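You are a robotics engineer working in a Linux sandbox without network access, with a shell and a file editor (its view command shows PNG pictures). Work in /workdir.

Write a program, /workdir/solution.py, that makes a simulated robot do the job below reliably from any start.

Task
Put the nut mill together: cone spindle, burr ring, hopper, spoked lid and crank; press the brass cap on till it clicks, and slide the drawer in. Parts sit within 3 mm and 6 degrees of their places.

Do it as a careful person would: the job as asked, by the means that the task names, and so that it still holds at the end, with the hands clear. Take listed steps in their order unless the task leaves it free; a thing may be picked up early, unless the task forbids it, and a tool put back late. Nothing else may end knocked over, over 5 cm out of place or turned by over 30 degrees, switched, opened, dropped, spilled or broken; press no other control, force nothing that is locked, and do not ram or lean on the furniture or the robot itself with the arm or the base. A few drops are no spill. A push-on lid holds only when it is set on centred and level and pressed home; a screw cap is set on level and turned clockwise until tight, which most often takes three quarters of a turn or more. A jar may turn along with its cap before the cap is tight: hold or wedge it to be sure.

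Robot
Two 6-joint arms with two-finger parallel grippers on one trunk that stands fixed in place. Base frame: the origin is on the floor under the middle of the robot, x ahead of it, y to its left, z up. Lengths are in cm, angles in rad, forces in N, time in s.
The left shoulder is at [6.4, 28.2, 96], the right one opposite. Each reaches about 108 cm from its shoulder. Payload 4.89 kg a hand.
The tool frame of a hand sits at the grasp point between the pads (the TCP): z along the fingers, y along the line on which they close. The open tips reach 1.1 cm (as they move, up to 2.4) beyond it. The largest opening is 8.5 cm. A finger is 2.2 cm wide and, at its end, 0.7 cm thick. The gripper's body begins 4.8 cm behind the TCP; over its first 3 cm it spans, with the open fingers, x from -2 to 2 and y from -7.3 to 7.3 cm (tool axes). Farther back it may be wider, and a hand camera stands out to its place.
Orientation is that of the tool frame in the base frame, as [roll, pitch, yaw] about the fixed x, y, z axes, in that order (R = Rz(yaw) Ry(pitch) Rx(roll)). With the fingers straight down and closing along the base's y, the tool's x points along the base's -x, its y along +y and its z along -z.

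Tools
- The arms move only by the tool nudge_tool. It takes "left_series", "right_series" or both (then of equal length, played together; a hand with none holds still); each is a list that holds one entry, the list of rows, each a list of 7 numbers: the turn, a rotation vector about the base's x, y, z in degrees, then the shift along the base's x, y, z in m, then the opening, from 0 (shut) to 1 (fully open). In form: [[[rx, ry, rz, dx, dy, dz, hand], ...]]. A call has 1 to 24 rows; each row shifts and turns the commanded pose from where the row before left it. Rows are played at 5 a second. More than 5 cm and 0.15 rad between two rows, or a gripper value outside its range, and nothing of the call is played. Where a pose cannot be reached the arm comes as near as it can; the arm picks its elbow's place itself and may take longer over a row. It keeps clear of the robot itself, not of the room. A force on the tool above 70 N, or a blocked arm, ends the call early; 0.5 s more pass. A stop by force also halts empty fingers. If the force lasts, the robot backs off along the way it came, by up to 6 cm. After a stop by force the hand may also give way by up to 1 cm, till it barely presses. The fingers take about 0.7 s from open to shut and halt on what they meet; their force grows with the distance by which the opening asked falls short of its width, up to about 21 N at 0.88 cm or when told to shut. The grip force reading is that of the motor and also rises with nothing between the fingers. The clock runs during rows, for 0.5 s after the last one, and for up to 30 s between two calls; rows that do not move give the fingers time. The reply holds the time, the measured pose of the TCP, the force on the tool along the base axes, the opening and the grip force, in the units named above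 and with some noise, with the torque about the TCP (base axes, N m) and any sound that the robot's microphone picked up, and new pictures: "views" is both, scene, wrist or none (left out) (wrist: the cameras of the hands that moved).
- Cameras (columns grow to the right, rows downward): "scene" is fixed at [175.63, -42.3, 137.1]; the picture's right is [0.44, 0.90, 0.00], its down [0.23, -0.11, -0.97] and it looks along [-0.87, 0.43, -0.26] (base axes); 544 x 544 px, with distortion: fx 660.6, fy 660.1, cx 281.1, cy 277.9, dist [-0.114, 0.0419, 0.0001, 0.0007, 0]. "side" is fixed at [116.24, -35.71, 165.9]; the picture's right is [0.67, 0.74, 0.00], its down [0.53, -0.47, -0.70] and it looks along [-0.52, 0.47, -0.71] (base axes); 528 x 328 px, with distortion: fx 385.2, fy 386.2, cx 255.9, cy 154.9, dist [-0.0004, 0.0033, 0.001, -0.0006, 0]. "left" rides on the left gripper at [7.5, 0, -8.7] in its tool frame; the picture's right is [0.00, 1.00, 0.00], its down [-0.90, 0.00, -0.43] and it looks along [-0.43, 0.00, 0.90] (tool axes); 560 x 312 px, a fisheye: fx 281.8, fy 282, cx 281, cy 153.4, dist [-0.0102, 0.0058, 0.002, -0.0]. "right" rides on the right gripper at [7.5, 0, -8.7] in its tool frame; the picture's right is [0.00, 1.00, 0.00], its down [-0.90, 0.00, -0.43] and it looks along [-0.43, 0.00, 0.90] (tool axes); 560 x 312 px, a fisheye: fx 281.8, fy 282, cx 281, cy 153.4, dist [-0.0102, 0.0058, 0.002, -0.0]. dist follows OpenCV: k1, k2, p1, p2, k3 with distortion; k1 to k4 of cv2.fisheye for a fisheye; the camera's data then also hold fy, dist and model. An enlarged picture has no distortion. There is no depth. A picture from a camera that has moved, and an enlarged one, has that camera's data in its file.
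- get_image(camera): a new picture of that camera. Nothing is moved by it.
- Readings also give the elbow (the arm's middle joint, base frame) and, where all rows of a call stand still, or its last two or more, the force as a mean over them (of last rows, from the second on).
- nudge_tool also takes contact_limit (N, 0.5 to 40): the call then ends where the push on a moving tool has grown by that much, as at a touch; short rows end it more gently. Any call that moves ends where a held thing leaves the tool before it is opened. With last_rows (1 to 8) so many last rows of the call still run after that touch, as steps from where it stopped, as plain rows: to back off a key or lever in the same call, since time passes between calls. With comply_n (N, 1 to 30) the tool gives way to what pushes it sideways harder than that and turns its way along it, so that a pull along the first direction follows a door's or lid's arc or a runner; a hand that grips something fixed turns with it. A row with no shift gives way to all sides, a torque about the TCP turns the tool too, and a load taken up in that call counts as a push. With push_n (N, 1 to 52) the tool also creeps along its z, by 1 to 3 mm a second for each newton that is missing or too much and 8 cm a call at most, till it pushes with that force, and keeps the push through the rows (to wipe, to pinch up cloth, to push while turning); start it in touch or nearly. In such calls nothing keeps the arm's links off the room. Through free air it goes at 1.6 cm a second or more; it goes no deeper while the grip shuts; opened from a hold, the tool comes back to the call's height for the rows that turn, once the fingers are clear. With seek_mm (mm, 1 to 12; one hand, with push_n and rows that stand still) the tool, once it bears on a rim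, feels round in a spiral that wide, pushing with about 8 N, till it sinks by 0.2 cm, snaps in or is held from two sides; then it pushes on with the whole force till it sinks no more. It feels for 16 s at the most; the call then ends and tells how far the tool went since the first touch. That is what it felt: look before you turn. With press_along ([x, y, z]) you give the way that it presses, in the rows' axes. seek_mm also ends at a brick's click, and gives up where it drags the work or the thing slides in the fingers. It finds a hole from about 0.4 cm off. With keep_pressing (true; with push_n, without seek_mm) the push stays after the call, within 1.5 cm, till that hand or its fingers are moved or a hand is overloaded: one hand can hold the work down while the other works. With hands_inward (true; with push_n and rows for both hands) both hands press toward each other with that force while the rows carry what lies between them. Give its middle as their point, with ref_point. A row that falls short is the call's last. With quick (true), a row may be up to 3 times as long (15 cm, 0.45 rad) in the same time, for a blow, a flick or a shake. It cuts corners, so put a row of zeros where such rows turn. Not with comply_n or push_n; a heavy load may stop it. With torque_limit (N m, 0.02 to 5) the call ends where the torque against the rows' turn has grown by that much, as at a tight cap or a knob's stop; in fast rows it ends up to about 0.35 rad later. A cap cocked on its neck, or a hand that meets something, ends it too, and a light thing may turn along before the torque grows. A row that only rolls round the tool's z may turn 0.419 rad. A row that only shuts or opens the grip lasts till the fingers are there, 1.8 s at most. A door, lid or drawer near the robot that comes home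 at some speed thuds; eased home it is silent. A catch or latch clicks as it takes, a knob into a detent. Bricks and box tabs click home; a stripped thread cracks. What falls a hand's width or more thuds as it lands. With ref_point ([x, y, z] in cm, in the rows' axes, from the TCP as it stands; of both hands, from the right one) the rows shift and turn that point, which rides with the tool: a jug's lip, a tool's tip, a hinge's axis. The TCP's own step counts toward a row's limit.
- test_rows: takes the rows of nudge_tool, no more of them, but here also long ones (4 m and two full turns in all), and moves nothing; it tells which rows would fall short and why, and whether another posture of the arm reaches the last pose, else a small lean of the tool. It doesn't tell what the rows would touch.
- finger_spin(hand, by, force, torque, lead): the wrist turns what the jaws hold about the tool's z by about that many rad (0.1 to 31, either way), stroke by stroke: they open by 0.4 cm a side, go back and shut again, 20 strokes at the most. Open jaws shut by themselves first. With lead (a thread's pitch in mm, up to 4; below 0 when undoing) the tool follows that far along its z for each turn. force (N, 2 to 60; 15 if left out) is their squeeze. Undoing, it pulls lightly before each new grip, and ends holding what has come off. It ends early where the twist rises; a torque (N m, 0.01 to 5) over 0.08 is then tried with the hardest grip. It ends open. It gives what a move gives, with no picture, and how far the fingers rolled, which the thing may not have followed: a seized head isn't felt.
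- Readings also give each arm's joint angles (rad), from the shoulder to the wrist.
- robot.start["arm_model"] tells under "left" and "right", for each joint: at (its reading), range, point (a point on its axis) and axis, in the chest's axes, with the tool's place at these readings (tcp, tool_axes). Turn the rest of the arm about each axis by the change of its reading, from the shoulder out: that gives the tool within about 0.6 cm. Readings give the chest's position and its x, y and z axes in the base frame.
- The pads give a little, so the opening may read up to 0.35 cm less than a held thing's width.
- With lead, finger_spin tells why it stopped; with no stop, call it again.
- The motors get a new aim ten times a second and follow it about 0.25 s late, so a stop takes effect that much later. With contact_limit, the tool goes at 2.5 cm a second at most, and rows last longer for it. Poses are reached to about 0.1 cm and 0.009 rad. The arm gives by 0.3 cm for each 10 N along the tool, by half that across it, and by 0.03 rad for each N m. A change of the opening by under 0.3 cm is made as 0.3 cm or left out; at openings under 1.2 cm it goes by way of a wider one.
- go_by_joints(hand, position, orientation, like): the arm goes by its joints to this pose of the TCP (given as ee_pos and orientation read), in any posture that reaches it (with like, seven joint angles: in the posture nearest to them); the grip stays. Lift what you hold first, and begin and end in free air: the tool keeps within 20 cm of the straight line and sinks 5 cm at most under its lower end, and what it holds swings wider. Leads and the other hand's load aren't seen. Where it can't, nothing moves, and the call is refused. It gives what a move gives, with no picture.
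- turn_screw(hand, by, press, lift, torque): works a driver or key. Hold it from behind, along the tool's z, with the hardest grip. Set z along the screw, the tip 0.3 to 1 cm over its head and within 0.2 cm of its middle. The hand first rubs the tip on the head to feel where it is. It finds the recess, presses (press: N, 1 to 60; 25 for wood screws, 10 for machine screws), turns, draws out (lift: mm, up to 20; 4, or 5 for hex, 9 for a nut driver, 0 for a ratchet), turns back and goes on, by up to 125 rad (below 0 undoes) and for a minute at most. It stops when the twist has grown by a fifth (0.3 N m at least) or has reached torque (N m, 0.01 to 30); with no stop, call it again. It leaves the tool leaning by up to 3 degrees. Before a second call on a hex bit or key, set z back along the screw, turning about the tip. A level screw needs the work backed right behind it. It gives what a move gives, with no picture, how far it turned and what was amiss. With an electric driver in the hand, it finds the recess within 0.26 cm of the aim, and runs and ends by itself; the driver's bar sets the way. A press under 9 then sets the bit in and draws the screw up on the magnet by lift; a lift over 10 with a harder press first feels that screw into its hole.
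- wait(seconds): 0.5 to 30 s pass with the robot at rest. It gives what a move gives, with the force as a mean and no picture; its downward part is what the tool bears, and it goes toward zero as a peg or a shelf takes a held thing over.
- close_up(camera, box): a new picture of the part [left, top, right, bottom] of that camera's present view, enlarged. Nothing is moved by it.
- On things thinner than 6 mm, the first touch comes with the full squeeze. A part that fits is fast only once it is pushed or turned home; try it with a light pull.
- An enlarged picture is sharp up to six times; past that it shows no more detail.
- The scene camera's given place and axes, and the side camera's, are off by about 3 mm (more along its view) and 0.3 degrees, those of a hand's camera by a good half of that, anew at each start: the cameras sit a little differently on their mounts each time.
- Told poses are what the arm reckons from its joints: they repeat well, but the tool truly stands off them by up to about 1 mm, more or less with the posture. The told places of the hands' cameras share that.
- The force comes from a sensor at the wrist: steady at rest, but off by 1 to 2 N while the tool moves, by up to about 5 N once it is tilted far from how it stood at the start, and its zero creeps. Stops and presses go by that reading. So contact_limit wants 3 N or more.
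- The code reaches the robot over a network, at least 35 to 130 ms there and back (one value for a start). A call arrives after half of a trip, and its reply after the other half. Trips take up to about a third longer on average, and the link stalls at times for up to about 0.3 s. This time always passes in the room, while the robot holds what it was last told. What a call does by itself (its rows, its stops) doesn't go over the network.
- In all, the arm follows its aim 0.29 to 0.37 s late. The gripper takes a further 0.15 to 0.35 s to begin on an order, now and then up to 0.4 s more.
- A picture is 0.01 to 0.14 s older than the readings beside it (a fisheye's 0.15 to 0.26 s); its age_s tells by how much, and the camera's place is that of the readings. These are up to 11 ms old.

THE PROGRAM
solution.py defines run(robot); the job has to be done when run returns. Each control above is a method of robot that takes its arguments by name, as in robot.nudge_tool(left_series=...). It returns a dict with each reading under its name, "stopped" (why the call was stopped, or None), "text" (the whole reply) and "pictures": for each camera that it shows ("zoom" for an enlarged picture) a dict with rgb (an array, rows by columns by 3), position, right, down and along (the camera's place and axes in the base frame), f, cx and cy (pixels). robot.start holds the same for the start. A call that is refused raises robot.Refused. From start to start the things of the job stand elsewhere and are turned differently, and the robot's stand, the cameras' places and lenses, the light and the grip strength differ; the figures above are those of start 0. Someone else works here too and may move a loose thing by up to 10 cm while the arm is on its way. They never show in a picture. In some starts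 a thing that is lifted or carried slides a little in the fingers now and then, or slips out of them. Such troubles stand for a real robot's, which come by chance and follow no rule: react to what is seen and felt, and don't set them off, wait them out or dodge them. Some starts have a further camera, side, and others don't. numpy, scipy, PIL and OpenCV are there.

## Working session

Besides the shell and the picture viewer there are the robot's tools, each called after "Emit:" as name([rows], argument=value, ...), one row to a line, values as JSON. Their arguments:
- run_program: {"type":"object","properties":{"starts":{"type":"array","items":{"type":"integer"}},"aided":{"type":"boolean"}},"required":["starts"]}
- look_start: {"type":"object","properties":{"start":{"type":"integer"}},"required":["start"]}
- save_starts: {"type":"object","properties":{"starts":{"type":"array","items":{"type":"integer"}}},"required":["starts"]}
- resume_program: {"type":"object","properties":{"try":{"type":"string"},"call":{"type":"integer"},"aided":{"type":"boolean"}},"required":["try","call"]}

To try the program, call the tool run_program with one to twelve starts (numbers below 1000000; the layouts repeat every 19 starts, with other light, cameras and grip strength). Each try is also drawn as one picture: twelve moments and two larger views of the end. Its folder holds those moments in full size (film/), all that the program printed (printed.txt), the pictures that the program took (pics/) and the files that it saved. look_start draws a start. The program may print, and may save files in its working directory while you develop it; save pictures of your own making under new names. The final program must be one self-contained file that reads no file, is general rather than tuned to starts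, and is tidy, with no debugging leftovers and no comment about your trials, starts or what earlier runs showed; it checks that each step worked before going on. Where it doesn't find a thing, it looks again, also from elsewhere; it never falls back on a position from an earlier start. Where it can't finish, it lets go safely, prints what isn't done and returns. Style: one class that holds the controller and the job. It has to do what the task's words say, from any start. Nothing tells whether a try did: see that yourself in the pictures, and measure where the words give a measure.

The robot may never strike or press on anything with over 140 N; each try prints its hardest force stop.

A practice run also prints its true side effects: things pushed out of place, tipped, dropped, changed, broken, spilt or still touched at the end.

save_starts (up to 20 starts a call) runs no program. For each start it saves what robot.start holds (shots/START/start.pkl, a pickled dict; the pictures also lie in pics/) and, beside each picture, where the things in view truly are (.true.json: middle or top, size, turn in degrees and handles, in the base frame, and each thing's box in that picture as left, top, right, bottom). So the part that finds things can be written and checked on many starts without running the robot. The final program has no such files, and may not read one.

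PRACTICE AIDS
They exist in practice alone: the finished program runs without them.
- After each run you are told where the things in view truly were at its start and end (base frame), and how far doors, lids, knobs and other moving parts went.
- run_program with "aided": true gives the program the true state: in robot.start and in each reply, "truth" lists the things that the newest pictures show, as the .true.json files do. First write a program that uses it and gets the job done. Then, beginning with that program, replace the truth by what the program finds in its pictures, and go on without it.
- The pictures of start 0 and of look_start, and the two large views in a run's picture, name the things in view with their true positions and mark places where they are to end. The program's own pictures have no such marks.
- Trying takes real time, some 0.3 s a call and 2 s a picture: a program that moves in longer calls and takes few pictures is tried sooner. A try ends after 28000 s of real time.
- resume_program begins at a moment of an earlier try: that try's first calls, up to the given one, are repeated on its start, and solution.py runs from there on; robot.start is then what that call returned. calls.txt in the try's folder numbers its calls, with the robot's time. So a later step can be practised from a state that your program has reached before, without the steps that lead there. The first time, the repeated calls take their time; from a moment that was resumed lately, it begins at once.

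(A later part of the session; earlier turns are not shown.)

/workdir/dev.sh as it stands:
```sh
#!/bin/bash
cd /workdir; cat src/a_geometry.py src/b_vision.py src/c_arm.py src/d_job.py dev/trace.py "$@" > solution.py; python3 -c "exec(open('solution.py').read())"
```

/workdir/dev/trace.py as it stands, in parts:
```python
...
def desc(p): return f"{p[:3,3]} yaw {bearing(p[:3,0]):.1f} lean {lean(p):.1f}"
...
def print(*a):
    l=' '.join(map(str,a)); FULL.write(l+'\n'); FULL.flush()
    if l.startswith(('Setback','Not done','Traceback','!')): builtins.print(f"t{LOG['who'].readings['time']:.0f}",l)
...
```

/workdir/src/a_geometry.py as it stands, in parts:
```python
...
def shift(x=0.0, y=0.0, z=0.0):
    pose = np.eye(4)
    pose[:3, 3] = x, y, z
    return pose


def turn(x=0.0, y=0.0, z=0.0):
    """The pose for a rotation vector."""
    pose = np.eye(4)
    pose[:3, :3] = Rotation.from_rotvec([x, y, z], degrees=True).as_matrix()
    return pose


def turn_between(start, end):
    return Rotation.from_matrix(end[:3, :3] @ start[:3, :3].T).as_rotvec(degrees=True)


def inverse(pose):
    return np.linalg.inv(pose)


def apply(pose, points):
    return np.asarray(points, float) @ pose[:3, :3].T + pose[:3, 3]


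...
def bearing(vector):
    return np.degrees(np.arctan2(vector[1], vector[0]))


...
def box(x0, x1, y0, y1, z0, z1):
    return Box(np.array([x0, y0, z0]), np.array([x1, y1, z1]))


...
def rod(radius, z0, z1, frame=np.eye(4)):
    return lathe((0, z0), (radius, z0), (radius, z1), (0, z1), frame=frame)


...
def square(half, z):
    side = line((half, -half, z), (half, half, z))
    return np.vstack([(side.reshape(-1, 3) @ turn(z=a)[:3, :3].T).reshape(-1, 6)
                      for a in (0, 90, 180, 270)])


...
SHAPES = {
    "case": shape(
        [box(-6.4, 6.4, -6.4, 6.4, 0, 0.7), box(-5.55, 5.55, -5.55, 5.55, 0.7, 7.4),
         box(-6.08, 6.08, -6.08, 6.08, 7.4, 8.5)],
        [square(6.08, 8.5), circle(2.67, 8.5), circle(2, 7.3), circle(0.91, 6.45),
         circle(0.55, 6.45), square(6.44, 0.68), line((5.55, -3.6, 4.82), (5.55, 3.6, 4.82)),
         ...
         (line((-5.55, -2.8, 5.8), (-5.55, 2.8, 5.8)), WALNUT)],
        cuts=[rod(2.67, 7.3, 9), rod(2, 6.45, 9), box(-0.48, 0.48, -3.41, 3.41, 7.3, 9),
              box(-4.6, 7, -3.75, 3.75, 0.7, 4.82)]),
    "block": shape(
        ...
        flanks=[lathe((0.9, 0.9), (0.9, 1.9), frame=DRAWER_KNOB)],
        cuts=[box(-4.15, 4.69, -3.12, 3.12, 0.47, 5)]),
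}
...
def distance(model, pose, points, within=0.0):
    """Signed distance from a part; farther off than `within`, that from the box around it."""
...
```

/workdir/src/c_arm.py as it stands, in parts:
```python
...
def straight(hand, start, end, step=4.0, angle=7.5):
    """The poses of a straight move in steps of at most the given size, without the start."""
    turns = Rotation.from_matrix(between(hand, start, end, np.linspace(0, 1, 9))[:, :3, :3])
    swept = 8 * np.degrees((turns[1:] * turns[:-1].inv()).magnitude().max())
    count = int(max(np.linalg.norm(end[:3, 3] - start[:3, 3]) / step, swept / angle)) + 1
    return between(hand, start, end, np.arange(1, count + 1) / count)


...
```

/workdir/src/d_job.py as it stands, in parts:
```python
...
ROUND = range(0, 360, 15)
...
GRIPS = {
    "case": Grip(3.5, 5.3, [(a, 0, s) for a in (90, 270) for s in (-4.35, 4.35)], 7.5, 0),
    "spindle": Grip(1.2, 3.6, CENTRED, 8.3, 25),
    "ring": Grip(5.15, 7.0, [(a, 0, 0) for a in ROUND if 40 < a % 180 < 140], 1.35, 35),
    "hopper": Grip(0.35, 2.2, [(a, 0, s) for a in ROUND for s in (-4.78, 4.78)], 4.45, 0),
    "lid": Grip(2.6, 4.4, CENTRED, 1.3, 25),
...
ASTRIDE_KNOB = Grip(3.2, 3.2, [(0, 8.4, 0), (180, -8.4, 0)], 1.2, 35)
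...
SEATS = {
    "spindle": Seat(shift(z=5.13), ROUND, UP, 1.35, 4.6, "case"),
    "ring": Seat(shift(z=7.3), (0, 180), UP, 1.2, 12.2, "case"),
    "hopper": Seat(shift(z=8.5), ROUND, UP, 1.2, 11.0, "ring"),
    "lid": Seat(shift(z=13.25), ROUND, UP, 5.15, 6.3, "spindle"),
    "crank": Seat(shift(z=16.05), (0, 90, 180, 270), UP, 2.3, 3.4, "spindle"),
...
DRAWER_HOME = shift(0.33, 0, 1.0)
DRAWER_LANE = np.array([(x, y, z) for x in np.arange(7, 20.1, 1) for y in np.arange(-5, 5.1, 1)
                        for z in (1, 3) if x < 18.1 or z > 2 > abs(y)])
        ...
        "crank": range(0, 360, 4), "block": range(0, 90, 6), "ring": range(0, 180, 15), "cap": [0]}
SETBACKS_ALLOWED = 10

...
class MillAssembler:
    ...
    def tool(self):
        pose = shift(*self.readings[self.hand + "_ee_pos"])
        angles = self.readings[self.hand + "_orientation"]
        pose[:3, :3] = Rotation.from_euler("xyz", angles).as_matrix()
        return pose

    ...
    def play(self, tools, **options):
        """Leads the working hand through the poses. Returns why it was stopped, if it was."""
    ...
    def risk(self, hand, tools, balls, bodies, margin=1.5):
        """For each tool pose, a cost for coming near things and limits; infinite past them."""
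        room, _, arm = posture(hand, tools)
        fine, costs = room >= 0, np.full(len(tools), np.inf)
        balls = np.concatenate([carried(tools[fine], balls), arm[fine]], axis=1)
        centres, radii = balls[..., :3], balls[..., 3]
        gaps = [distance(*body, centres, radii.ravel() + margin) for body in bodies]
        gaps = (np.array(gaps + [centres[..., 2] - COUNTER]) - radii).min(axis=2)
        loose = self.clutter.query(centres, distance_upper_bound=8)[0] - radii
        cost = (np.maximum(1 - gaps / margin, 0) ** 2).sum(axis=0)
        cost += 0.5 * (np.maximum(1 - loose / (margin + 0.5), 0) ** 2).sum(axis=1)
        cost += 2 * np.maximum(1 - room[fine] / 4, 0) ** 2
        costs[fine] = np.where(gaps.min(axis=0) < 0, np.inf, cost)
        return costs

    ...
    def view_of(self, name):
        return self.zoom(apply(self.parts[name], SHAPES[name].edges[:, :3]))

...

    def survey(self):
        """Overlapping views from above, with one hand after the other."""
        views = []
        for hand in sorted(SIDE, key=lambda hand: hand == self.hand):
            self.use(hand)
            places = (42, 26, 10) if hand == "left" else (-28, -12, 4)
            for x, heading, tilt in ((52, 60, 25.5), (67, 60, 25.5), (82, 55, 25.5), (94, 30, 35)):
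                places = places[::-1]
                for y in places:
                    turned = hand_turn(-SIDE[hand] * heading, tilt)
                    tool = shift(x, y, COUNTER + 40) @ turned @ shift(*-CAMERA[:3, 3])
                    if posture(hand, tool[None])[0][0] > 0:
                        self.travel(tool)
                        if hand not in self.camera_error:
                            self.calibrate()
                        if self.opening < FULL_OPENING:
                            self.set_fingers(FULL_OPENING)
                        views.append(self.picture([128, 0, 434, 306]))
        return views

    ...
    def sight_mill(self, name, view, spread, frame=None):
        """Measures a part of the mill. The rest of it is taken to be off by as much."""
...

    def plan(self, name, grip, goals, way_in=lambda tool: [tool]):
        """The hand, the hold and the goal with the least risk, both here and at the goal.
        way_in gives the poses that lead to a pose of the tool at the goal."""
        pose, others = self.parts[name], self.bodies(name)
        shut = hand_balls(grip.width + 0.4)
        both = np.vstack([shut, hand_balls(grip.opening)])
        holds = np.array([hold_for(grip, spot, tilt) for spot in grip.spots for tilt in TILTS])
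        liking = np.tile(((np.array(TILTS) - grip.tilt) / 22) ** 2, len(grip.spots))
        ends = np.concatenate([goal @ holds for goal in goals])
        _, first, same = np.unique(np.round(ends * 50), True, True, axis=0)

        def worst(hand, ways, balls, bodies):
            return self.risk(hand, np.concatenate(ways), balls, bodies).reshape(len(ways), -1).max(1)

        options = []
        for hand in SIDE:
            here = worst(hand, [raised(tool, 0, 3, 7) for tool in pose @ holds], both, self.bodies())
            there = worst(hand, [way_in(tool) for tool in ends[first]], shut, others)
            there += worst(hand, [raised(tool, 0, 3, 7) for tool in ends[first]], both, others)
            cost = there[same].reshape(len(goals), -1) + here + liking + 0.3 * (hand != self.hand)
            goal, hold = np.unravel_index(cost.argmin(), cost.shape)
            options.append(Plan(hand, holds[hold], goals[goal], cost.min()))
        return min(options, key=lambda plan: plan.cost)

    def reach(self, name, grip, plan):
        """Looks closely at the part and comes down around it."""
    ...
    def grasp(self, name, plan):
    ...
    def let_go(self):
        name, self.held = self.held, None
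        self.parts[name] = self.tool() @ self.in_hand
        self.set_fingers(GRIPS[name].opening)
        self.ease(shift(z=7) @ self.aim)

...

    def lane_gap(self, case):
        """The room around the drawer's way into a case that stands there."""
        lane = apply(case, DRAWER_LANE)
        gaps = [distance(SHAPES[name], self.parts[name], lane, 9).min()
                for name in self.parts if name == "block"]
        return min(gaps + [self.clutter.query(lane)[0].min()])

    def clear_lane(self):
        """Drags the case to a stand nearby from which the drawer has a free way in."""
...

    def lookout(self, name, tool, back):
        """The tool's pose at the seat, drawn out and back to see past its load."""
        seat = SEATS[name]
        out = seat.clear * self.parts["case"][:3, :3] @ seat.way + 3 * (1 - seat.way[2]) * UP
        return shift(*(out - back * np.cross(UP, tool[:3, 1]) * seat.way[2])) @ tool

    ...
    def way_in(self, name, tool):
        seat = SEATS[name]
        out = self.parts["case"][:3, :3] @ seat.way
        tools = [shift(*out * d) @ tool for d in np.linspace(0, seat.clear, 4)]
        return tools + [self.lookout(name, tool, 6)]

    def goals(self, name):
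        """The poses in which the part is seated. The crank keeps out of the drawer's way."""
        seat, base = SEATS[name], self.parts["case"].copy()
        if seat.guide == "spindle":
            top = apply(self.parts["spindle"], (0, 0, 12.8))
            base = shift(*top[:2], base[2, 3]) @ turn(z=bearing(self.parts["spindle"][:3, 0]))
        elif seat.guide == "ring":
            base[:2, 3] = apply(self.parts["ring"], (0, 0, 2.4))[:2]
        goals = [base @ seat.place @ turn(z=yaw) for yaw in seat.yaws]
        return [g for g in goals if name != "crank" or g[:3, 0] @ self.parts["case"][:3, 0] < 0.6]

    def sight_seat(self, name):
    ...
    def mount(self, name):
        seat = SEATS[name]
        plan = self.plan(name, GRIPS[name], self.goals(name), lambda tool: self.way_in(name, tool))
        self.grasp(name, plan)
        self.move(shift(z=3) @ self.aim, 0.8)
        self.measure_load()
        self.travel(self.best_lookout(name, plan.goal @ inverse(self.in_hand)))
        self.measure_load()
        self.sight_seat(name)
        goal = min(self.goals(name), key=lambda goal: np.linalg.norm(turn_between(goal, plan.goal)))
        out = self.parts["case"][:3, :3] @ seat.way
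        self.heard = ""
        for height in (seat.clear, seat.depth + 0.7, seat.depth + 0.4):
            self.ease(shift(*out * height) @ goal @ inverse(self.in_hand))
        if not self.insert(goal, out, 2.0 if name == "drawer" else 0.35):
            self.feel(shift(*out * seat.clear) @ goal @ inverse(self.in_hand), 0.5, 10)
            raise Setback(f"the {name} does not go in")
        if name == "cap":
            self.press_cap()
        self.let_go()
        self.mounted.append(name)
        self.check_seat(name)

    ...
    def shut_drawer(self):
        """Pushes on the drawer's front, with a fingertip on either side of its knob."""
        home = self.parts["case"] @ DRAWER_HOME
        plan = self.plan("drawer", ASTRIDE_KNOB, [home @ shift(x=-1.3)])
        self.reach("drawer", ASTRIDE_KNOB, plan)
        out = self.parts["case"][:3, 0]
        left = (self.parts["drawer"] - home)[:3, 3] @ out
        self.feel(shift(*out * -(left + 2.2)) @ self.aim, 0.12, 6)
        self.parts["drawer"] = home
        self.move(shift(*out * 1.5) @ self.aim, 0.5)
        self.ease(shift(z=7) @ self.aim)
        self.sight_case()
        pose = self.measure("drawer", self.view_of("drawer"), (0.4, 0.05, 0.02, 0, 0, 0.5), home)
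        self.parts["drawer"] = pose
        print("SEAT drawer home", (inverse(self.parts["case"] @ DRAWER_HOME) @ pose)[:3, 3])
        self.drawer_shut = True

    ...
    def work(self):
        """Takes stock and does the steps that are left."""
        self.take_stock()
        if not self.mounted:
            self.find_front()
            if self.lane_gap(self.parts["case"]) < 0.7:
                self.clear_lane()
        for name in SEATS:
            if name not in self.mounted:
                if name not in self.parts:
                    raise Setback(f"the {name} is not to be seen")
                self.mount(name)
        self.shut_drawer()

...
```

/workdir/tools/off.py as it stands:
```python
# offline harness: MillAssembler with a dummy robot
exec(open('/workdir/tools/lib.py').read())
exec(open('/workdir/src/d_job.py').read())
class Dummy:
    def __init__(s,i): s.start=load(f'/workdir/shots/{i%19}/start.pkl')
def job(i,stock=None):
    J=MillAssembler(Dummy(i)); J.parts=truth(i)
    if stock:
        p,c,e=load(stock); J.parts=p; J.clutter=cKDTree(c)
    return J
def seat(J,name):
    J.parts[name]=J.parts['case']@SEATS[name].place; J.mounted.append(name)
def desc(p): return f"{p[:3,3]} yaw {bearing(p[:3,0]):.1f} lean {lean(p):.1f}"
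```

View /tmp/o.png

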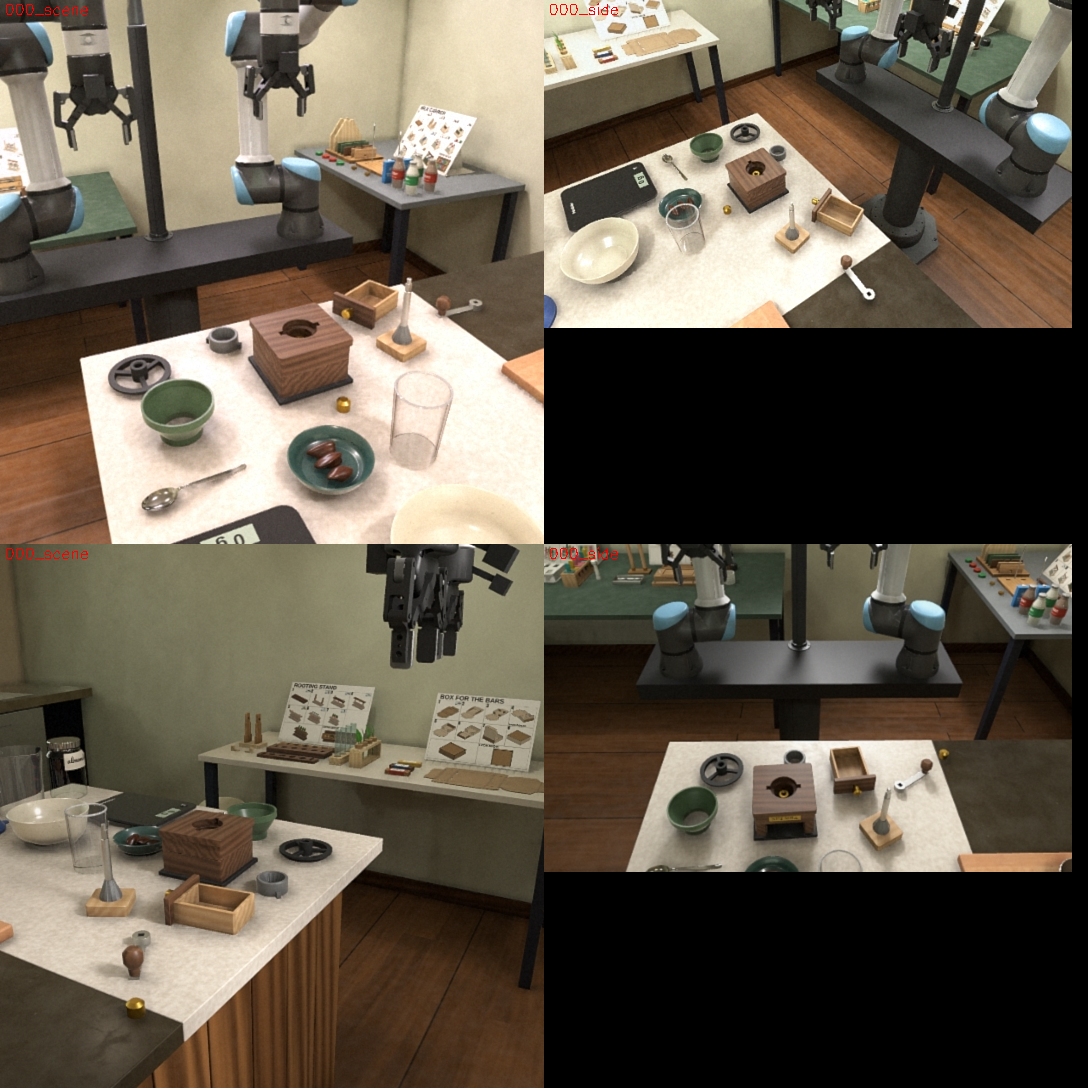

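```bash
cd /workdir && python3 - <<'EOF'
s=open('src/d_job.py').read()
a=s.index('    def lane_gap(self'); b=s.index('    def lookout(self')
s=s[:a]+'''    def foresee(self, changed, steps):
        """The highest risk of the steps if the parts stood as `changed` says."""
        real, cost = self.parts, 0.0
        case = changed.get("case", real["case"])
        for name in steps:
            earlier = list(SEATS)[len(self.mounted):list(SEATS).index(name)]
            self.parts = {**real, **{n: case @ SEATS[n].place for n in earlier}, **changed}
            if "crank" in earlier and "crank" not in changed:
                del self.parts["crank"]
            cost = max(cost, self.plan_mount(name, look_ahead=False).cost)
            if name == "drawer":
                self.parts[name] = case @ SEATS[name].place
                cost = max(cost, self.plan_push().cost)
            if cost > RISK_ALLOWED:
                steps.sort(key=lambda step: step != name)
                break
        self.parts = real
        return cost

    def room_around(self, points, names):
        gaps = [distance(SHAPES[name], self.parts[name], points, 3).min() for name in names]
        return min(gaps + [self.clutter.query(points)[0].min()])

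    def choose_stand(self):
        """A plan to drag the case a little so that every part can be brought to it, the drawer
        too. None if it stands well enough as it is."""
        case = self.parts["case"]
        loose = [name for name in self.parts if name != "case"]
        steps = [name for name in SEATS if name in self.parts][::-1]
        walls = np.vstack([square(6.4, 0.7), square(6.1, 4), square(6.1, 8)])[:, :3]
        room = min(self.room_around(apply(case, walls), loose) - 0.2, 1.5)
        shifts = [(0, 0, 0)] + [apply(turn(z=a), (r, 0, 0)) for r in (2.5, 4.5) for a in ROUND[::3]]
        changes = sorted(((by, yaw) for by in shifts for yaw in range(-170, 180, 10)),
                         key=lambda c: np.linalg.norm(c[0]) + 0.3 * c[0][0] + abs(c[1]) / 10)
        options = []
        for change in changes:
            by, yaw = change
            way = [shift(*t * np.array(by)) @ case @ turn(z=t * yaw) for t in np.linspace(1, 0, 7)]
            stays = change is changes[0]
            lane = self.room_around(apply(way[0], DRAWER_LANE), {"block"} & set(loose))
            if lane < (0.7 if stays else 1.5):
                continue
            if min(self.room_around(apply(pose, walls), loose) for pose in way) < room:
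                continue
            plan = None if stays else self.plan("case", GRIPS["case"], way[:1])
            cost = 0.0 if stays else plan.cost
            if cost <= RISK_ALLOWED:
                cost = self.foresee({"case": way[0]}, steps)
            options.append((cost, plan))
            if cost <= RISK_ALLOWED:
                break
        return min(options, key=lambda option: option[0], default=(0, None))[1]

    def drag_case(self, plan):
        self.grasp("case", plan)
        self.play(straight(self.hand, self.aim, plan.goal @ inverse(self.in_hand), 0.3, 2.0))
        self.let_go()
        self.sight_mill("case", self.view_of("case"), (0.5, 0.5, 0.1, 0, 0, 5))

'''+s[b:]
s=s.replace('''        goals = [base @ seat.place @ turn(z=yaw) for yaw in seat.yaws]
        return [g for g in goals if name != "crank" or g[:3, 0] @ self.parts["case"][:3, 0] < 0.6]
''','''        return [base @ seat.place @ turn(z=yaw) for yaw in seat.yaws]

    def plan_mount(self, name, look_ahead=True):
        """The crank has to point where it leaves room for the last steps."""
        goals, later = self.goals(name), 0.0
        if name == "crank" and look_ahead:
            steps = [step for step in ("cap", "drawer") if step in self.parts]
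            later = np.array([[min(self.foresee({name: goal}, steps), 50)] for goal in goals])
        return self.plan(name, GRIPS[name], goals, lambda tool: self.way_in(name, tool), later)

    def plan_push(self):
        return self.plan("drawer", ASTRIDE_KNOB, [self.parts["case"] @ shift(x=-1.3) @ DRAWER_HOME])
''')
s=s.replace('"""The poses in which the part is seated. The crank keeps out of the drawer\'s way."""','"""The poses in which the part is seated."""')
s=s.replace('''plan = self.plan(name, GRIPS[name], self.goals(name), lambda tool: self.way_in(name, tool))''','plan = self.plan_mount(name)')
s=s.replace('''        plan = self.plan("drawer", ASTRIDE_KNOB, [home @ shift(x=-1.3)])
        self.reach("drawer", ASTRIDE_KNOB, plan)''','''        self.reach("drawer", ASTRIDE_KNOB, self.plan_push())''')
s=s.replace('''way_in=lambda tool: [tool]):
        """The hand, the hold and the goal with the least risk, both here and at the goal.
        way_in gives the poses that lead to a pose of the tool at the goal."""''','''way_in=lambda tool: [tool], later=0.0):
        """The hand, the hold and the goal with the least risk, both here and at the goal.
        way_in: gives the poses that lead to one of the tool. later: a cost for each goal."""''')
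s=s.replace('''            cost = there[same].reshape(len(goals), -1) + here + liking + 0.3 * (hand != self.hand)
''','''            cost = there[same].reshape(len(goals), -1) + here + liking + later
            cost += 0.3 * (hand != self.hand)
''')
s=s.replace('''        cost += 0.5 * (np.maximum(1 - loose / (margin + 0.5), 0) ** 2).sum(axis=1)
''','''        crowding = np.maximum(1 - loose / (margin + 0.5), 0) ** 2
        cost += 6 * crowding.max(axis=1) + 0.1 * crowding.sum(axis=1)
''')
s=s.replace('''            if self.lane_gap(self.parts["case"]) < 0.7:
                self.clear_lane()
''','''            for _ in range(3):
                plan = self.choose_stand()
                if plan is None:
                    break
                self.drag_case(plan)
''')
s=s.replace("SETBACKS_ALLOWED = 10","RISK_ALLOWED = 7.0\nSETBACKS_ALLOWED = 10")
open('src/d_job.py','w').write(s)
s=open('dev/trace.py').read()
a=s.index("    def plan(s"); b=s.index("    def survey(s")
s=s[:a]+'''    def reach(s,name,grip,p):
        T=s.parts[name]@p.hold; G=p.goal@p.hold
        print(f"PLAN {name} t{s.readings['time']:.0f} {p.hand} head {bearing(T[:3,1])+90:.0f}->{bearing(G[:3,1])+90:.0f} tilt {np.degrees(np.arcsin(T[2,0])):.0f} cost {p.cost:.1f} goal {desc(p.goal)}")
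        super().reach(name,grip,p)
'''+s[b:]
open('dev/trace.py','w').write(s)
EOF
ls runs/007_start8 | head; cat > /tmp/t1.py <<'EOF'
exec(open('/workdir/tools/off.py').read())
for i in (13,0,3,6,8,15,17):
    J=job(i); t=time.time(); c=J.parts['case']
    p=J.choose_stand()
    out=f"{i} cpu {time.time()-t:.0f} "
    if p: out+=f"drag {p.hand} {p.cost:.1f} {p.goal[:2,3]-c[:2,3]} {turn_between(c,p.goal)[2]:.0f} | "; J.parts['case']=p.goal
    for name in SEATS:
        p=J.plan_mount(name)
        T=J.parts[name]@p.hold; G=p.goal@p.hold
        out+=f"{name[:3]} {p.hand[0]}{np.degrees(np.arcsin(T[2,0])):.0f}/{p.cost:.1f} "
        J.parts[name]=p.goal; J.mounted.append(name)
    p=J.plan_push();T=J.parts[name]@p.hold
    print(out,f"push {p.hand[0]}{np.degrees(np.arcsin(T[2,0])):.0f}/{p.cost:.1f}",flush=True)
EOF
timeout 560 python3 /tmp/t1.py
```

```text
calls.txt
f_left_0.pkl
f_left_10.pkl
f_left_5.pkl
f_right_0.pkl
f_right_10.pkl
f_right_5.pkl
film
film.png
pics
13 cpu 7 spi r25/0.8 rin r35/2.0 hop r-25/3.0 lid r25/1.2 cra r25/6.0 cap r25/2.7 dra r25/4.4  push r35/1.3
0 cpu 32 drag left inf [0. 0.] -30 | spi l25/1.1 rin r35/2.0 hop r25/3.0 lid r25/1.2 cra l25/51.9 cap l25/3.0 dra l-25/inf  push l-25/inf
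3 cpu 13 drag left inf [-2.5  0. ] 50 | spi l25/1.1 rin r35/2.0 hop l25/3.3 lid r35/1.4 cra l25/6.2 cap r35/2.8 dra l25/4.2  push l35/1.6
6 cpu 17 spi l25/1.1 rin r45/2.2 hop r25/3.0 lid r25/1.2 cra l25/52.0 cap l-25/inf dra l-12/4.1  push r35/1.3
8 cpu 39 spi r35/1.0 rin r35/2.0 hop r25/3.0 lid r25/1.2 cra r25/51.7 cap r25/2.7 dra l-25/inf  push l-25/inf
15 cpu 58 drag left inf [0. 0.] 20 | spi r25/0.8 rin r35/2.0 hop r-25/3.0 lid r25/1.2 cra r25/5.6 cap r25/2.7 dra l-12/4.1  push l35/1.6
17 cpu 19 drag left inf [-2.5  0. ] 20 | spi l25/1.1 rin r35/2.0 hop l25/3.3 lid r35/1.4 cra l25/5.9 cap l25/3.0 dra l-12/4.1  push l35/1.6
```

```bash
cd /workdir && python3 - <<'EOF'
s=open('src/a_geometry.py').read()
s=s.replace("cuts=[rod(2.67, 7.3, 9), rod(2, 6.45, 9), box(-0.48, 0.48, -3.41, 3.41, 7.3, 9),\n              box(-4.6, 7, -3.75, 3.75, 0.7, 4.82)]","cuts=[rod(2.67, 7.3, 20), rod(2, 6.45, 20), box(-0.48, 0.48, -3.41, 3.41, 7.3, 20),\n              box(-4.6, 20, -3.75, 3.75, 0.7, 4.82)]")
s=s.replace("cuts=[box(-4.15, 4.69, -3.12, 3.12, 0.47, 5)]","cuts=[box(-4.15, 4.69, -3.12, 3.12, 0.47, 20)]")
open('src/a_geometry.py','w').write(s)
EOF
timeout 560 python3 /tmp/t1.py
```

```text
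13 cpu 9 spi r25/0.8 rin r35/2.0 hop r-25/3.0 lid r25/1.2 cra r25/6.0 cap r25/2.7 dra r25/4.4  push r35/1.1
0 cpu 10 drag left 1.2 [0. 0.] 60 | spi l25/1.1 rin r35/2.0 hop r25/3.0 lid r25/1.2 cra l25/6.2 cap l25/3.0 dra l25/4.2  push l35/1.4
3 cpu 6 drag left 1.2 [-2.5  0. ] 50 | spi l25/1.1 rin r35/2.0 hop l25/3.3 lid r35/1.4 cra l25/6.2 cap r35/2.8 dra l25/4.2  push l35/1.4
6 cpu 7 drag left 1.3 [-1.77 -1.77] 0 | spi l25/1.1 rin r35/2.0 hop r25/3.0 lid r25/1.2 cra l25/5.9 cap l45/4.0 dra l-12/4.1  push r35/1.1
8 cpu 30 drag right 0.9 [0. 0.] -60 | spi r35/1.0 rin r35/2.0 hop r-25/3.0 lid r25/1.2 cra r25/6.3 cap r25/2.7 dra r-12/4.6  push r25/2.5
15 cpu 8 drag right 0.9 [0. 0.] 20 | spi r25/0.8 rin r35/2.0 hop r-25/3.0 lid r25/1.2 cra r25/5.6 cap r25/2.7 dra l-12/4.1  push l35/1.4
17 cpu 7 drag left 1.2 [-2.5  0. ] 20 | spi l25/1.1 rin r35/2.0 hop l25/3.3 lid r35/1.4 cra l25/5.9 cap l25/3.0 dra l-12/4.1  push l35/1.4
```

```bash
cd /workdir && ./dev.sh; rm -f log.txt
```

```text
(no output)
```

Emit:
run_program(starts=[0,1,6,8])

```text
start 0: the program ran to its end; ended at 968 s after 382 calls; force stops 0; side effects: mill drawer is still touched; picture: runs/015_start0/film.png
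truly, at the start (base frame, cm): nut mill case middle [77.4, 12.2, 94.2], turned 154.0 degrees; cone spindle middle [80.7, 29.7, 97.1], turned -103.0 degrees; burr ring middle [85.3, -11.2, 91.2], turned 180.0 degrees; hopper middle [71.7, -3.0, 92.7], turned -90.0 degrees; spoked lid middle [70.2, -16.5, 91.3], turned 57.0 degrees; crank middle [71.1, 29.6, 92.0], turned 109.0 degrees; mill drawer middle [74.5, 49.8, 92.2], turned 117.0 degrees; brass cap middle [91.2, 15.6, 90.9], turned 156.0 degrees; spindle block middle [80.7, 29.7, 90.9], turned -103.0 degrees
truly, at the end (base frame, cm): nut mill case middle [80.4, 4.6, 94.2], turned -59.0 degrees; cone spindle middle [80.3, 4.8, 101.7], turned -168.0 degrees; burr ring middle [80.4, 4.7, 98.5], turned -60.0 degrees; hopper middle [80.3, 4.8, 101.2], turned 56.0 degrees; spoked lid middle [80.3, 4.9, 104.6], turned 98.0 degrees; crank middle [79.4, 9.1, 107.7], turned 102.0 degrees; mill drawer middle [37.6, 47.9, 123.0], turned 90.0 degrees; brass cap middle [80.3, 5.0, 108.3], turned -151.0 degrees
truly, parts that move: kitchen scale tare button slides from 0 (shut) to 2 (open) mm: -0 at the start, -0 to -0 on the way, -0 at the end
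t417 Setback: the fingers missed the hopper.
t754 Setback: the arm was stopped on its way.
t958 Setback: the case is not where it was.

start 1: the program ran to its end; ended at 162 s after 67 calls; force stops 0; side effects: none; picture: runs/015_start1/film.png
truly, at the start (base frame, cm): nut mill case middle [80.0, 14.3, 94.2], turned -84.0 degrees; cone spindle middle [82.6, 30.9, 97.1], turned -104.0 degrees; burr ring middle [66.4, 19.2, 91.2], turned 50.0 degrees; hopper middle [79.7, -3.1, 92.7], turned 77.0 degrees; spoked lid middle [73.0, -18.2, 91.3], turned -28.0 degrees; crank middle [68.5, 33.0, 92.0], turned 77.0 degrees; mill drawer middle [75.3, 51.5, 92.2], turned 61.0 degrees; brass cap middle [76.5, 37.8, 90.9], turned -138.0 degrees
truly, at the end (base frame, cm): nut mill case middle [80.0, 14.3, 94.2], turned -84.0 degrees; cone spindle middle [82.6, 30.9, 97.1], turned -104.0 degrees; burr ring middle [66.4, 19.2, 91.2], turned 50.0 degrees; hopper middle [79.7, -3.1, 92.7], turned 77.0 degrees; spoked lid middle [73.0, -18.2, 91.3], turned -28.0 degrees; crank middle [68.5, 33.0, 92.0], turned 77.0 degrees; mill drawer middle [75.3, 51.5, 92.2], turned 61.0 degrees; brass cap middle [76.5, 37.8, 90.9], turned -138.0 degrees; teaspoon middle [93.5, -12.0, 90.7], turned -82.0 degrees; dried date middle [95.2, 4.3, 91.5], turned -95.0 degrees; dried date middle [97.3, 4.3, 91.4], turned -88.0 degrees; date dish middle [97.5, 4.5, 91.4], turned -90.0 degrees; dried date middle [99.8, 4.6, 91.5], turned -82.0 degrees; spindle block middle [82.6, 30.9, 90.9], turned -104.0 degrees; drinking glass middle [99.5, 16.0, 95.5], turned -90.0 degrees; kitchen scale tare button middle [103.4, -16.5, 91.9], slid to -0.0 (shut 0.0, open 0.2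)
truly, parts that move: kitchen scale tare button slides from 0 (shut) to 2 (open) mm: -0 at the start, -0 to -0 on the way, -0 at the end
t162 Traceback  ~~~~~~~~~~~~^^^^^^^^^^^^^^^^^^^^^^^^^^^^^^^^^^^^^^^^^^^^^^^^^^^^^^^^^^^^^^^^^^^^^^^^^^^^^^^^
                 apply(self.parts["case"], (0, 0, 6)))
                 ^^^^^^^^^^^^^^^^^^^^^^^^^^^^^^^^^^^^^
  File "solution.py", line 966, in vantage
    self.travel(tool)
    ~~~~~~~~~~~^^^^^^
  File "solution.py", line 845, in travel
    stopped = self.play([*route, goal, goal], **caution)
  File "solution.py", line 1333, in play
    h0=s.heard; r=super().play(tools,**o); L=s.readings; h=s.hand
                  ~~~~~~~~~~~~^^^^^^^^^^^
  File "solution.py", line 766, in play
    reply = self.robot.nudge_tool(**series, views="none", **options)
           ~~~~~~~~~~~~^^
Refused: row 1 steps farther than a row can; nothing moved

start 6: the program ran to its end; ended at 160 s after 67 calls; force stops 0; side effects: none; picture: runs/015_start6/film.png
truly, at the start (base frame, cm): nut mill case middle [82.5, 4.7, 94.2], turned -89.0 degrees; cone spindle middle [83.7, 23.7, 97.1], turned -76.0 degrees; burr ring middle [70.3, -4.0, 91.2], turned 49.0 degrees; hopper middle [87.9, -16.2, 92.7], turned 84.0 degrees; spoked lid middle [73.5, -19.3, 91.3], turned -147.0 degrees; crank middle [78.3, 41.3, 92.0], turned -93.0 degrees; mill drawer middle [70.9, 24.3, 92.2], turned 23.0 degrees; brass cap middle [93.0, 6.9, 90.9], turned 21.0 degrees
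truly, at the end (base frame, cm): nut mill case middle [82.5, 4.7, 94.2], turned -89.0 degrees; cone spindle middle [83.7, 23.7, 97.1], turned -76.0 degrees; burr ring middle [70.3, -4.0, 91.2], turned 49.0 degrees; hopper middle [87.9, -16.2, 92.7], turned 84.0 degrees; spoked lid middle [73.5, -19.3, 91.3], turned -147.0 degrees; crank middle [78.3, 41.3, 92.0], turned -93.0 degrees; mill drawer middle [70.9, 24.3, 92.2], turned 23.0 degrees; brass cap middle [93.0, 6.9, 90.9], turned 21.0 degrees; dried date middle [100.2, -0.6, 91.5], turned -95.0 degrees; teaspoon middle [98.5, -17.0, 90.7], turned -82.0 degrees; spindle block middle [83.7, 23.7, 90.9], turned -76.0 degrees; dried date middle [102.3, -0.7, 91.4], turned -88.0 degrees; date dish middle [102.5, -0.5, 91.4], turned -90.0 degrees; dried date middle [104.8, -0.4, 91.5], turned -82.0 degrees
truly, parts that move: kitchen scale tare button slides from 0 (shut) to 2 (open) mm: -0 at the start, -0 to -0 on the way, -0 at the end
t160 Traceback  ~~~~~~~~~~~~^^^^^^^^^^^^^^^^^^^^^^^^^^^^^^^^^^^^^^^^^^^^^^^^^^^^^^^^^^^^^^^^^^^^^^^^^^^^^^^^
                 apply(self.parts["case"], (0, 0, 6)))
                 ^^^^^^^^^^^^^^^^^^^^^^^^^^^^^^^^^^^^^
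  File "solution.py", line 966, in vantage
    self.travel(tool)
    ~~~~~~~~~~~^^^^^^
  File "solution.py", line 845, in travel
    stopped = self.play([*route, goal, goal], **caution)
  File "solution.py", line 1333, in play
    h0=s.heard; r=super().play(tools,**o); L=s.readings; h=s.hand
                  ~~~~~~~~~~~~^^^^^^^^^^^
  File "solution.py", line 766, in play
    reply = self.robot.nudge_tool(**series, views="none", **options)
           ~~~~~~~~~~~~^^
Refused: row 1 steps farther than a row can; nothing moved

start 8: the program ran to its end; ended at 548 s after 233 calls; force stops 0; side effects: none; picture: runs/015_start8/film.png
truly, at the start (base frame, cm): nut mill case middle [75.7, -3.6, 94.2], turned 93.0 degrees; cone spindle middle [80.5, 15.8, 97.1], turned -61.0 degrees; burr ring middle [61.8, -1.5, 91.2], turned 138.0 degrees; hopper middle [77.8, -21.8, 92.7], turned -17.0 degrees; spoked lid middle [64.1, -18.4, 91.3], turned 170.0 degrees; crank middle [67.1, 25.3, 92.0], turned 124.0 degrees; mill drawer middle [66.2, 11.2, 92.2], turned 97.0 degrees; brass cap middle [59.7, 34.4, 90.9], turned -179.0 degrees
truly, at the end (base frame, cm): nut mill case middle [75.7, -3.6, 94.2], turned 93.0 degrees; cone spindle middle [75.7, -3.6, 101.7], turned -84.0 degrees; burr ring middle [75.7, -3.6, 98.5], turned -86.0 degrees; hopper middle [75.7, -3.6, 101.2], turned 32.0 degrees; spoked lid middle [75.7, -3.7, 104.6], turned -64.0 degrees; crank middle [74.5, 27.0, 92.0], turned 81.0 degrees; mill drawer middle [66.2, 11.2, 92.2], turned 97.0 degrees; brass cap middle [59.7, 34.4, 90.9], turned -179.0 degrees
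truly, parts that move: kitchen scale tare button slides from 0 (shut) to 2 (open) mm: -0 at the start, -0 to -0 on the way, -0 at the end
t218 Setback: the arm was stopped on its way.
t220 Setback: the ring slipped out of the fingers.
t540 Setback: the fingers missed the crank.
```

```bash
cd /workdir; for d in runs/015_*; do echo == $d; grep -E "PLAN|SEAT|Setback|heard|stop=|Trace" $d/log.txt | cut -c1-130; done
```

```text
== runs/015_start0
PLAN case t141 left head 154->134 tilt -0 cost 1.2 goal [77.59  9.75 90.01] yaw 44.3 lean 0.0
PLAN case t179 left head 139->269 tilt 0 cost 0.9 goal [80.12 10.29 89.97] yaw 178.5 lean 0.3
PLAN case t227 left head 254->-86 tilt -0 cost 0.9 goal [80.41 10.01 89.97] yaw -176.2 lean 0.2
PLAN spindle t257 left head 32->-79 tilt 25 cost 0.8 goal [80.36  9.84 95.09] yaw -34.5 lean 0.2
   t309 [4.0] stop=in row 21 (left hand): touch p [ 80.36  10.17 106.19] off [0.01 0.01 0.21] F [-0.8, 1.0, 0.0] T [-0.18, -0.08, 
SEAT spindle [ 0.01  0.02 -0.01] 0.2570262999346112
PLAN ring t314 left head -45->41 tilt 35 cost 2.4 goal [80.35  9.76 97.32] yaw 175.6 lean 0.2
   t366 [4.0] stop=in row 19 (left hand): touch p [ 80.11   9.67 101.  ] off [0.05 0.05 0.26] F [0.9, 0.3, 2.4] T [-0.17, 0.2, 0.1
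SEAT ring [-0.04 -0.02 -0.05] 0.20547175153828853
PLAN hopper t372 left head 240->11 tilt 25 cost 3.0 goal [80.58  9.98 98.55] yaw 130.5 lean 0.2
Setback: the fingers missed the hopper.
PLAN hopper t510 left head 255->11 tilt 25 cost 3.0 goal [80.58  9.98 98.55] yaw 115.5 lean 0.2
   t587 [4.0] stop=in row 18 (left hand): touch p [ 80.63   5.07 105.65] off [-0.01 -0.05  0.24] F [1.0, 0.3, 1.4] T [-0.17, 0.11,
SEAT hopper [0.11 0.07 0.  ] 0.3086641382521196
PLAN lid t593 left head -90->-79 tilt 25 cost 1.2 goal [ 80.54   9.93 103.25] yaw 10.7 lean 0.0
   t652 [4.0] stop=in row 10 (left hand): touch p [ 80.35  10.21 107.28] off [0.01 0.   0.28] F [-0.1, 0.3, -0.5] T [-0.07, -0.06,
SEAT lid [-0.   -0.07  0.02] 0.1871218790696087
PLAN crank t658 left head 19->-36 tilt 25 cost 8.3 goal [ 80.34   9.81 106.1 ] yaw 53.6 lean 0.0
SEAT crank [ 0.01 -0.11 -0.09] 4.153901688821802
PLAN cap t723 left head -60->-50 tilt 60 cost 6.3 goal [ 80.42   9.83 107.59] yaw 10.3 lean 0.0
   t754 [10.0] stop=in row 23 (left hand): touch p [ 87.62  17.96 100.43] off [-2.88  1.11  1.01] F [-1.0, 3.1, -0.4] T [-0.3, -0.
Setback: the arm was stopped on its way.
PLAN cap t866 left head -75->-50 tilt 45 cost 4.7 goal [ 80.42   9.83 107.59] yaw 25.3 lean 0.0
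   t922 [10, [0, 0, -1]] stop=None p [ 79.81  10.79 110.16] off [-0.04 -0.05 -0.07] F [-0.9, 2.2, 9.4] T [-0.39, -0.16, -0.14] op 
   >> heard snap
SEAT cap [ 0.04 -0.15 -0.16] 0.5750139123345237
PLAN drawer t929 left head 207->-5 tilt 25 cost 6.8 goal [75.25 10.19 91.17] yaw 175.5 lean 0.2
Setback: the case is not where it was.
== runs/015_start1
Traceback  ~~~~~~~~~~~~^^^^^^^^^^^^^^^^^^^^^^^^^^^^^^^^^^^^^^^^^^^^^^^^^^^^^^^^^^^^^^^^^^^^^^^^^^^^^^^^
    h0=s.heard; r=super().play(tools,**o); L=s.readings; h=s.hand
== runs/015_start6
Traceback  ~~~~~~~~~~~~^^^^^^^^^^^^^^^^^^^^^^^^^^^^^^^^^^^^^^^^^^^^^^^^^^^^^^^^^^^^^^^^^^^^^^^^^^^^^^^^
    h0=s.heard; r=super().play(tools,**o); L=s.readings; h=s.hand
== runs/015_start8
PLAN spindle t151 right head -1->-26 tilt 35 cost 1.0 goal [75.59 -3.46 95.13] yaw 3.6 lean 0.0
   t190 [4.0] stop=in row 20 (right hand): touch p [ 74.87  -3.23 106.3 ] off [-0.02  0.03  0.33] F [-1.3, -0.1, 2.4] T [0.11, -0.
SEAT spindle [ 0.02 -0.05  0.1 ] 0.12318806161423855
PLAN ring t195 right head -73->63 tilt 35 cost 3.7 goal [75.63 -3.5  97.27] yaw -176.6 lean 0.0
   t218 [] stop=in row 4 (right hand): the held thing left the tool p [ 61.64  -0.76 106.03] off [-10.19  10.45  -7.05] F [-0.5, -
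Setback: the arm was stopped on its way.
Setback: the ring slipped out of the fingers.
PLAN ring t312 right head -61->78 tilt 35 cost 2.0 goal [75.63 -3.5  97.27] yaw -176.6 lean 0.0
   t384 [4.0] stop=in row 19 (right hand): touch p [ 75.51  -4.25 100.89] off [-0.02  0.01  0.27] F [-0.3, 0.6, 2.2] T [-0.07, -0.
SEAT ring [ 0.01  0.03 -0.02] 0.10236103273161155
PLAN hopper t390 right head -60->-11 tilt 25 cost 3.0 goal [75.69 -3.5  98.46] yaw 48.6 lean 0.0
   t441 [4.0] stop=in row 18 (right hand): touch p [ 75.95   1.17 105.53] off [-0.05  0.03  0.24] F [-0.7, 0.0, 2.2] T [0.01, -0.0
SEAT hopper [-0.01 -0.01  0.01] 0.15536643938931669
PLAN lid t447 right head 195->-41 tilt 25 cost 1.2 goal [ 75.63  -3.48 103.24] yaw 124.0 lean 0.0
   t500 [4.0] stop=in row 10 (right hand): touch p [ 75.22  -3.31 107.23] off [0.01 0.01 0.28] F [-0.8, -0.2, 1.2] T [0.1, -0.09, 
SEAT lid [-0.03 -0.03  0.06] 0.2284484593655635
PLAN crank t506 right head 79->49 tilt 25 cost 51.8 goal [ 75.62  -3.51 106.01] yaw 94.0 lean 0.0
Setback: the fingers missed the crank.
```

```bash
cd /workdir && sed -n '7,34p' runs/015_start0/log.txt | cut -c1-150; echo ...; sed -n '/PLAN hopper t372/,/PLAN hopper t510/p' runs/015_start0/log.txt | cut -c1-150; sed -n '/PLAN drawer/,$p' runs/015_start0/log.txt | cut -c1-150; tail -4 runs/015_start1/calls.txt
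```

```text
STOCK cpu 35.5 t 107.6 {'left': array([0.13, 0.15, 0.07]), 'right': array([ 0.11, -0.17, -0.  ])}
   case [77.47 12.06 90.  ] yaw 64.2 lean 0.0
   hopper [71.9  -2.92 90.  ] yaw 0.0 lean 0.0
   lid [ 70.38 -16.38  90.  ] yaw 0.0 lean 0.0
   drawer [72.77 48.76 90.  ] yaw 27.4 lean 0.0
   crank [72.48 25.58 90.  ] yaw 109.1 lean 0.0
   block [80.76 29.56 90.  ] yaw 77.0 lean 0.0
   ring [ 85.51 -11.15  90.  ] yaw 90.0 lean 0.0
   cap [91.29 15.46 90.  ] yaw 0.0 lean 0.0
   spindle [80.76 29.56 90.5 ] yaw 77.0 lean 0.0
   fit007 case sup 0.97 [77.59 12.25 90.01] yaw 64.3 lean 0.0 d [0.12 0.2  0.01] r [-0.    0.    0.09]
PLAN case t141 left head 154->134 tilt -0 cost 1.2 goal [77.59  9.75 90.01] yaw 44.3 lean 0.0
   fit008 case sup 0.97 [77.34 12.36 89.99] yaw 64.2 lean 0.0 d [-0.25  0.11 -0.02] r [-0.   -0.   -0.09]
   fit009 case sup 0.96 [77.62 10.29 89.97] yaw 48.5 lean 0.3 d [-0.08  0.13 -0.14] r [-0.  -0.   3.1]
PLAN case t179 left head 139->269 tilt 0 cost 0.9 goal [80.12 10.29 89.97] yaw 178.5 lean 0.3
   fit010 case sup 0.93 [77.63 10.27 89.98] yaw 48.5 lean 0.3 d [ 0.01 -0.02  0.02] r [-0.   -0.   -0.04]
   fit011 case sup 0.97 [80.41 10.01 89.97] yaw 163.8 lean 0.2 d [ 0.22 -0.02 -0.13] r [  0.     0.   -14.62]
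PLAN case t227 left head 254->-86 tilt -0 cost 0.9 goal [80.41 10.01 89.97] yaw -176.2 lean 0.2
   fit012 case sup 0.97 [80.39 10.02 89.95] yaw 163.8 lean 0.2 d [-0.02  0.01 -0.01] r [ 0.   -0.   -0.01]
   fit013 case sup 0.97 [80.37  9.85 89.96] yaw 175.5 lean 0.2 d [ 0.09 -0.04  0.07] r [ 0.   -0.   -6.95]
PLAN spindle t257 left head 32->-79 tilt 25 cost 0.8 goal [80.36  9.84 95.09] yaw -34.5 lean 0.2
   fit014 spindle sup 0.96 [80.83 29.77 90.52] yaw 75.3 lean 0.0 d [0.07 0.21 0.02] r [-0.   -0.   -1.68]
   fit015 spindle sup 0.99 [80.86 29.74 93.49] yaw 75.3 lean 0.2 d [ 0.02 -0.01  0.01] r [-0.11 -0.13  0.02]
   fit016 spindle sup 0.94 [79.35 14.78 99.65] yaw -34.1 lean 0.2 d [-0.09  0.03 -0.05] r [-0.12  0.03  0.48]
   fit017 case sup 0.97 [80.37  9.81 90.01] yaw 175.5 lean 0.2 d [-0.   -0.04  0.05] r [-0.   -0.   -0.06]
   t309 [4.0] stop=in row 21 (left hand): touch p [ 80.36  10.17 106.19] off [0.01 0.01 0.21] F [-0.8, 1.0, 0.0] T [-0.18, -0.08, 0.0] op 1.2
   fit018 case sup 0.93 [80.37  9.77 90.02] yaw 175.6 lean 0.2 d [ 0.   -0.04  0.  ] r [-0.  -0.   0.1]
   fit019 spindle sup 0.93 [80.35  9.74 95.13] yaw -34.2 lean 0.3 d [ 0.01 -0.05  0.03] r [-0.48 -0.04  0.31]
...
PLAN hopper t372 left head 240->11 tilt 25 cost 3.0 goal [80.58  9.98 98.55] yaw 130.5 lean 0.2
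   fit026 hopper sup 0.95 [71.62 -3.09 90.  ] yaw 0.0 lean 0.0 d [-0.28 -0.17 -0.  ] r [-0.  0.  0.]
Setback: the fingers missed the hopper.
STOCK cpu 31.0 t 510.1 {'left': array([0.13, 0.15, 0.07]), 'right': array([ 0.11, -0.17, -0.  ])}
   case [80.57  9.99 90.05] yaw 175.5 lean 0.2
   spindle [80.55  9.95 95.17] yaw -34.3 lean 0.3
   ring [80.59  9.99 97.31] yaw 175.5 lean 0.2
   hopper [80.25 -2.15 90.  ] yaw 0.0 lean 0.0
   lid [ 70.37 -16.38  90.  ] yaw 0.0 lean 0.0
   drawer [72.78 48.76 90.  ] yaw 27.4 lean 0.0
   crank [72.47 25.58 90.  ] yaw 109.0 lean 0.0
   block [80.76 29.55 90.  ] yaw 77.2 lean 0.0
   cap [91.3  15.46 90.  ] yaw 0.0 lean 0.0
PLAN hopper t510 left head 255->11 tilt 25 cost 3.0 goal [80.58  9.98 98.55] yaw 115.5 lean 0.2
PLAN drawer t929 left head 207->-5 tilt 25 cost 6.8 goal [75.25 10.19 91.17] yaw 175.5 lean 0.2
   fit055 drawer sup 0.96 [72.58 48.95 89.98] yaw 27.2 lean 0.0 d [-0.2   0.2  -0.02] r [-0.    0.   -0.25]
   fit056 drawer sup 0.92 [72.52 49.03 92.91] yaw 27.1 lean 0.4 d [-0.04  0.09 -0.03] r [-0.27  0.33 -0.04]
   fit057 drawer sup 0.97 [69.32 11.13 94.67] yaw 178.7 lean 11.0 d [0.39 0.05 0.47] r [ -3.09 -10.28   2.15]
   fit058 case sup 0.37 [79.47 10.26 89.93] yaw 177.5 lean 0.2 d [-0.96  0.48 -0.1 ] r [-0.   -0.    2.01]
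Setback: the case is not where it was.
63 105.4 s nudge_tool
64 105.5 s close_up
65 156.7 s nudge_tool
66 162.3 s nudge_tool
```

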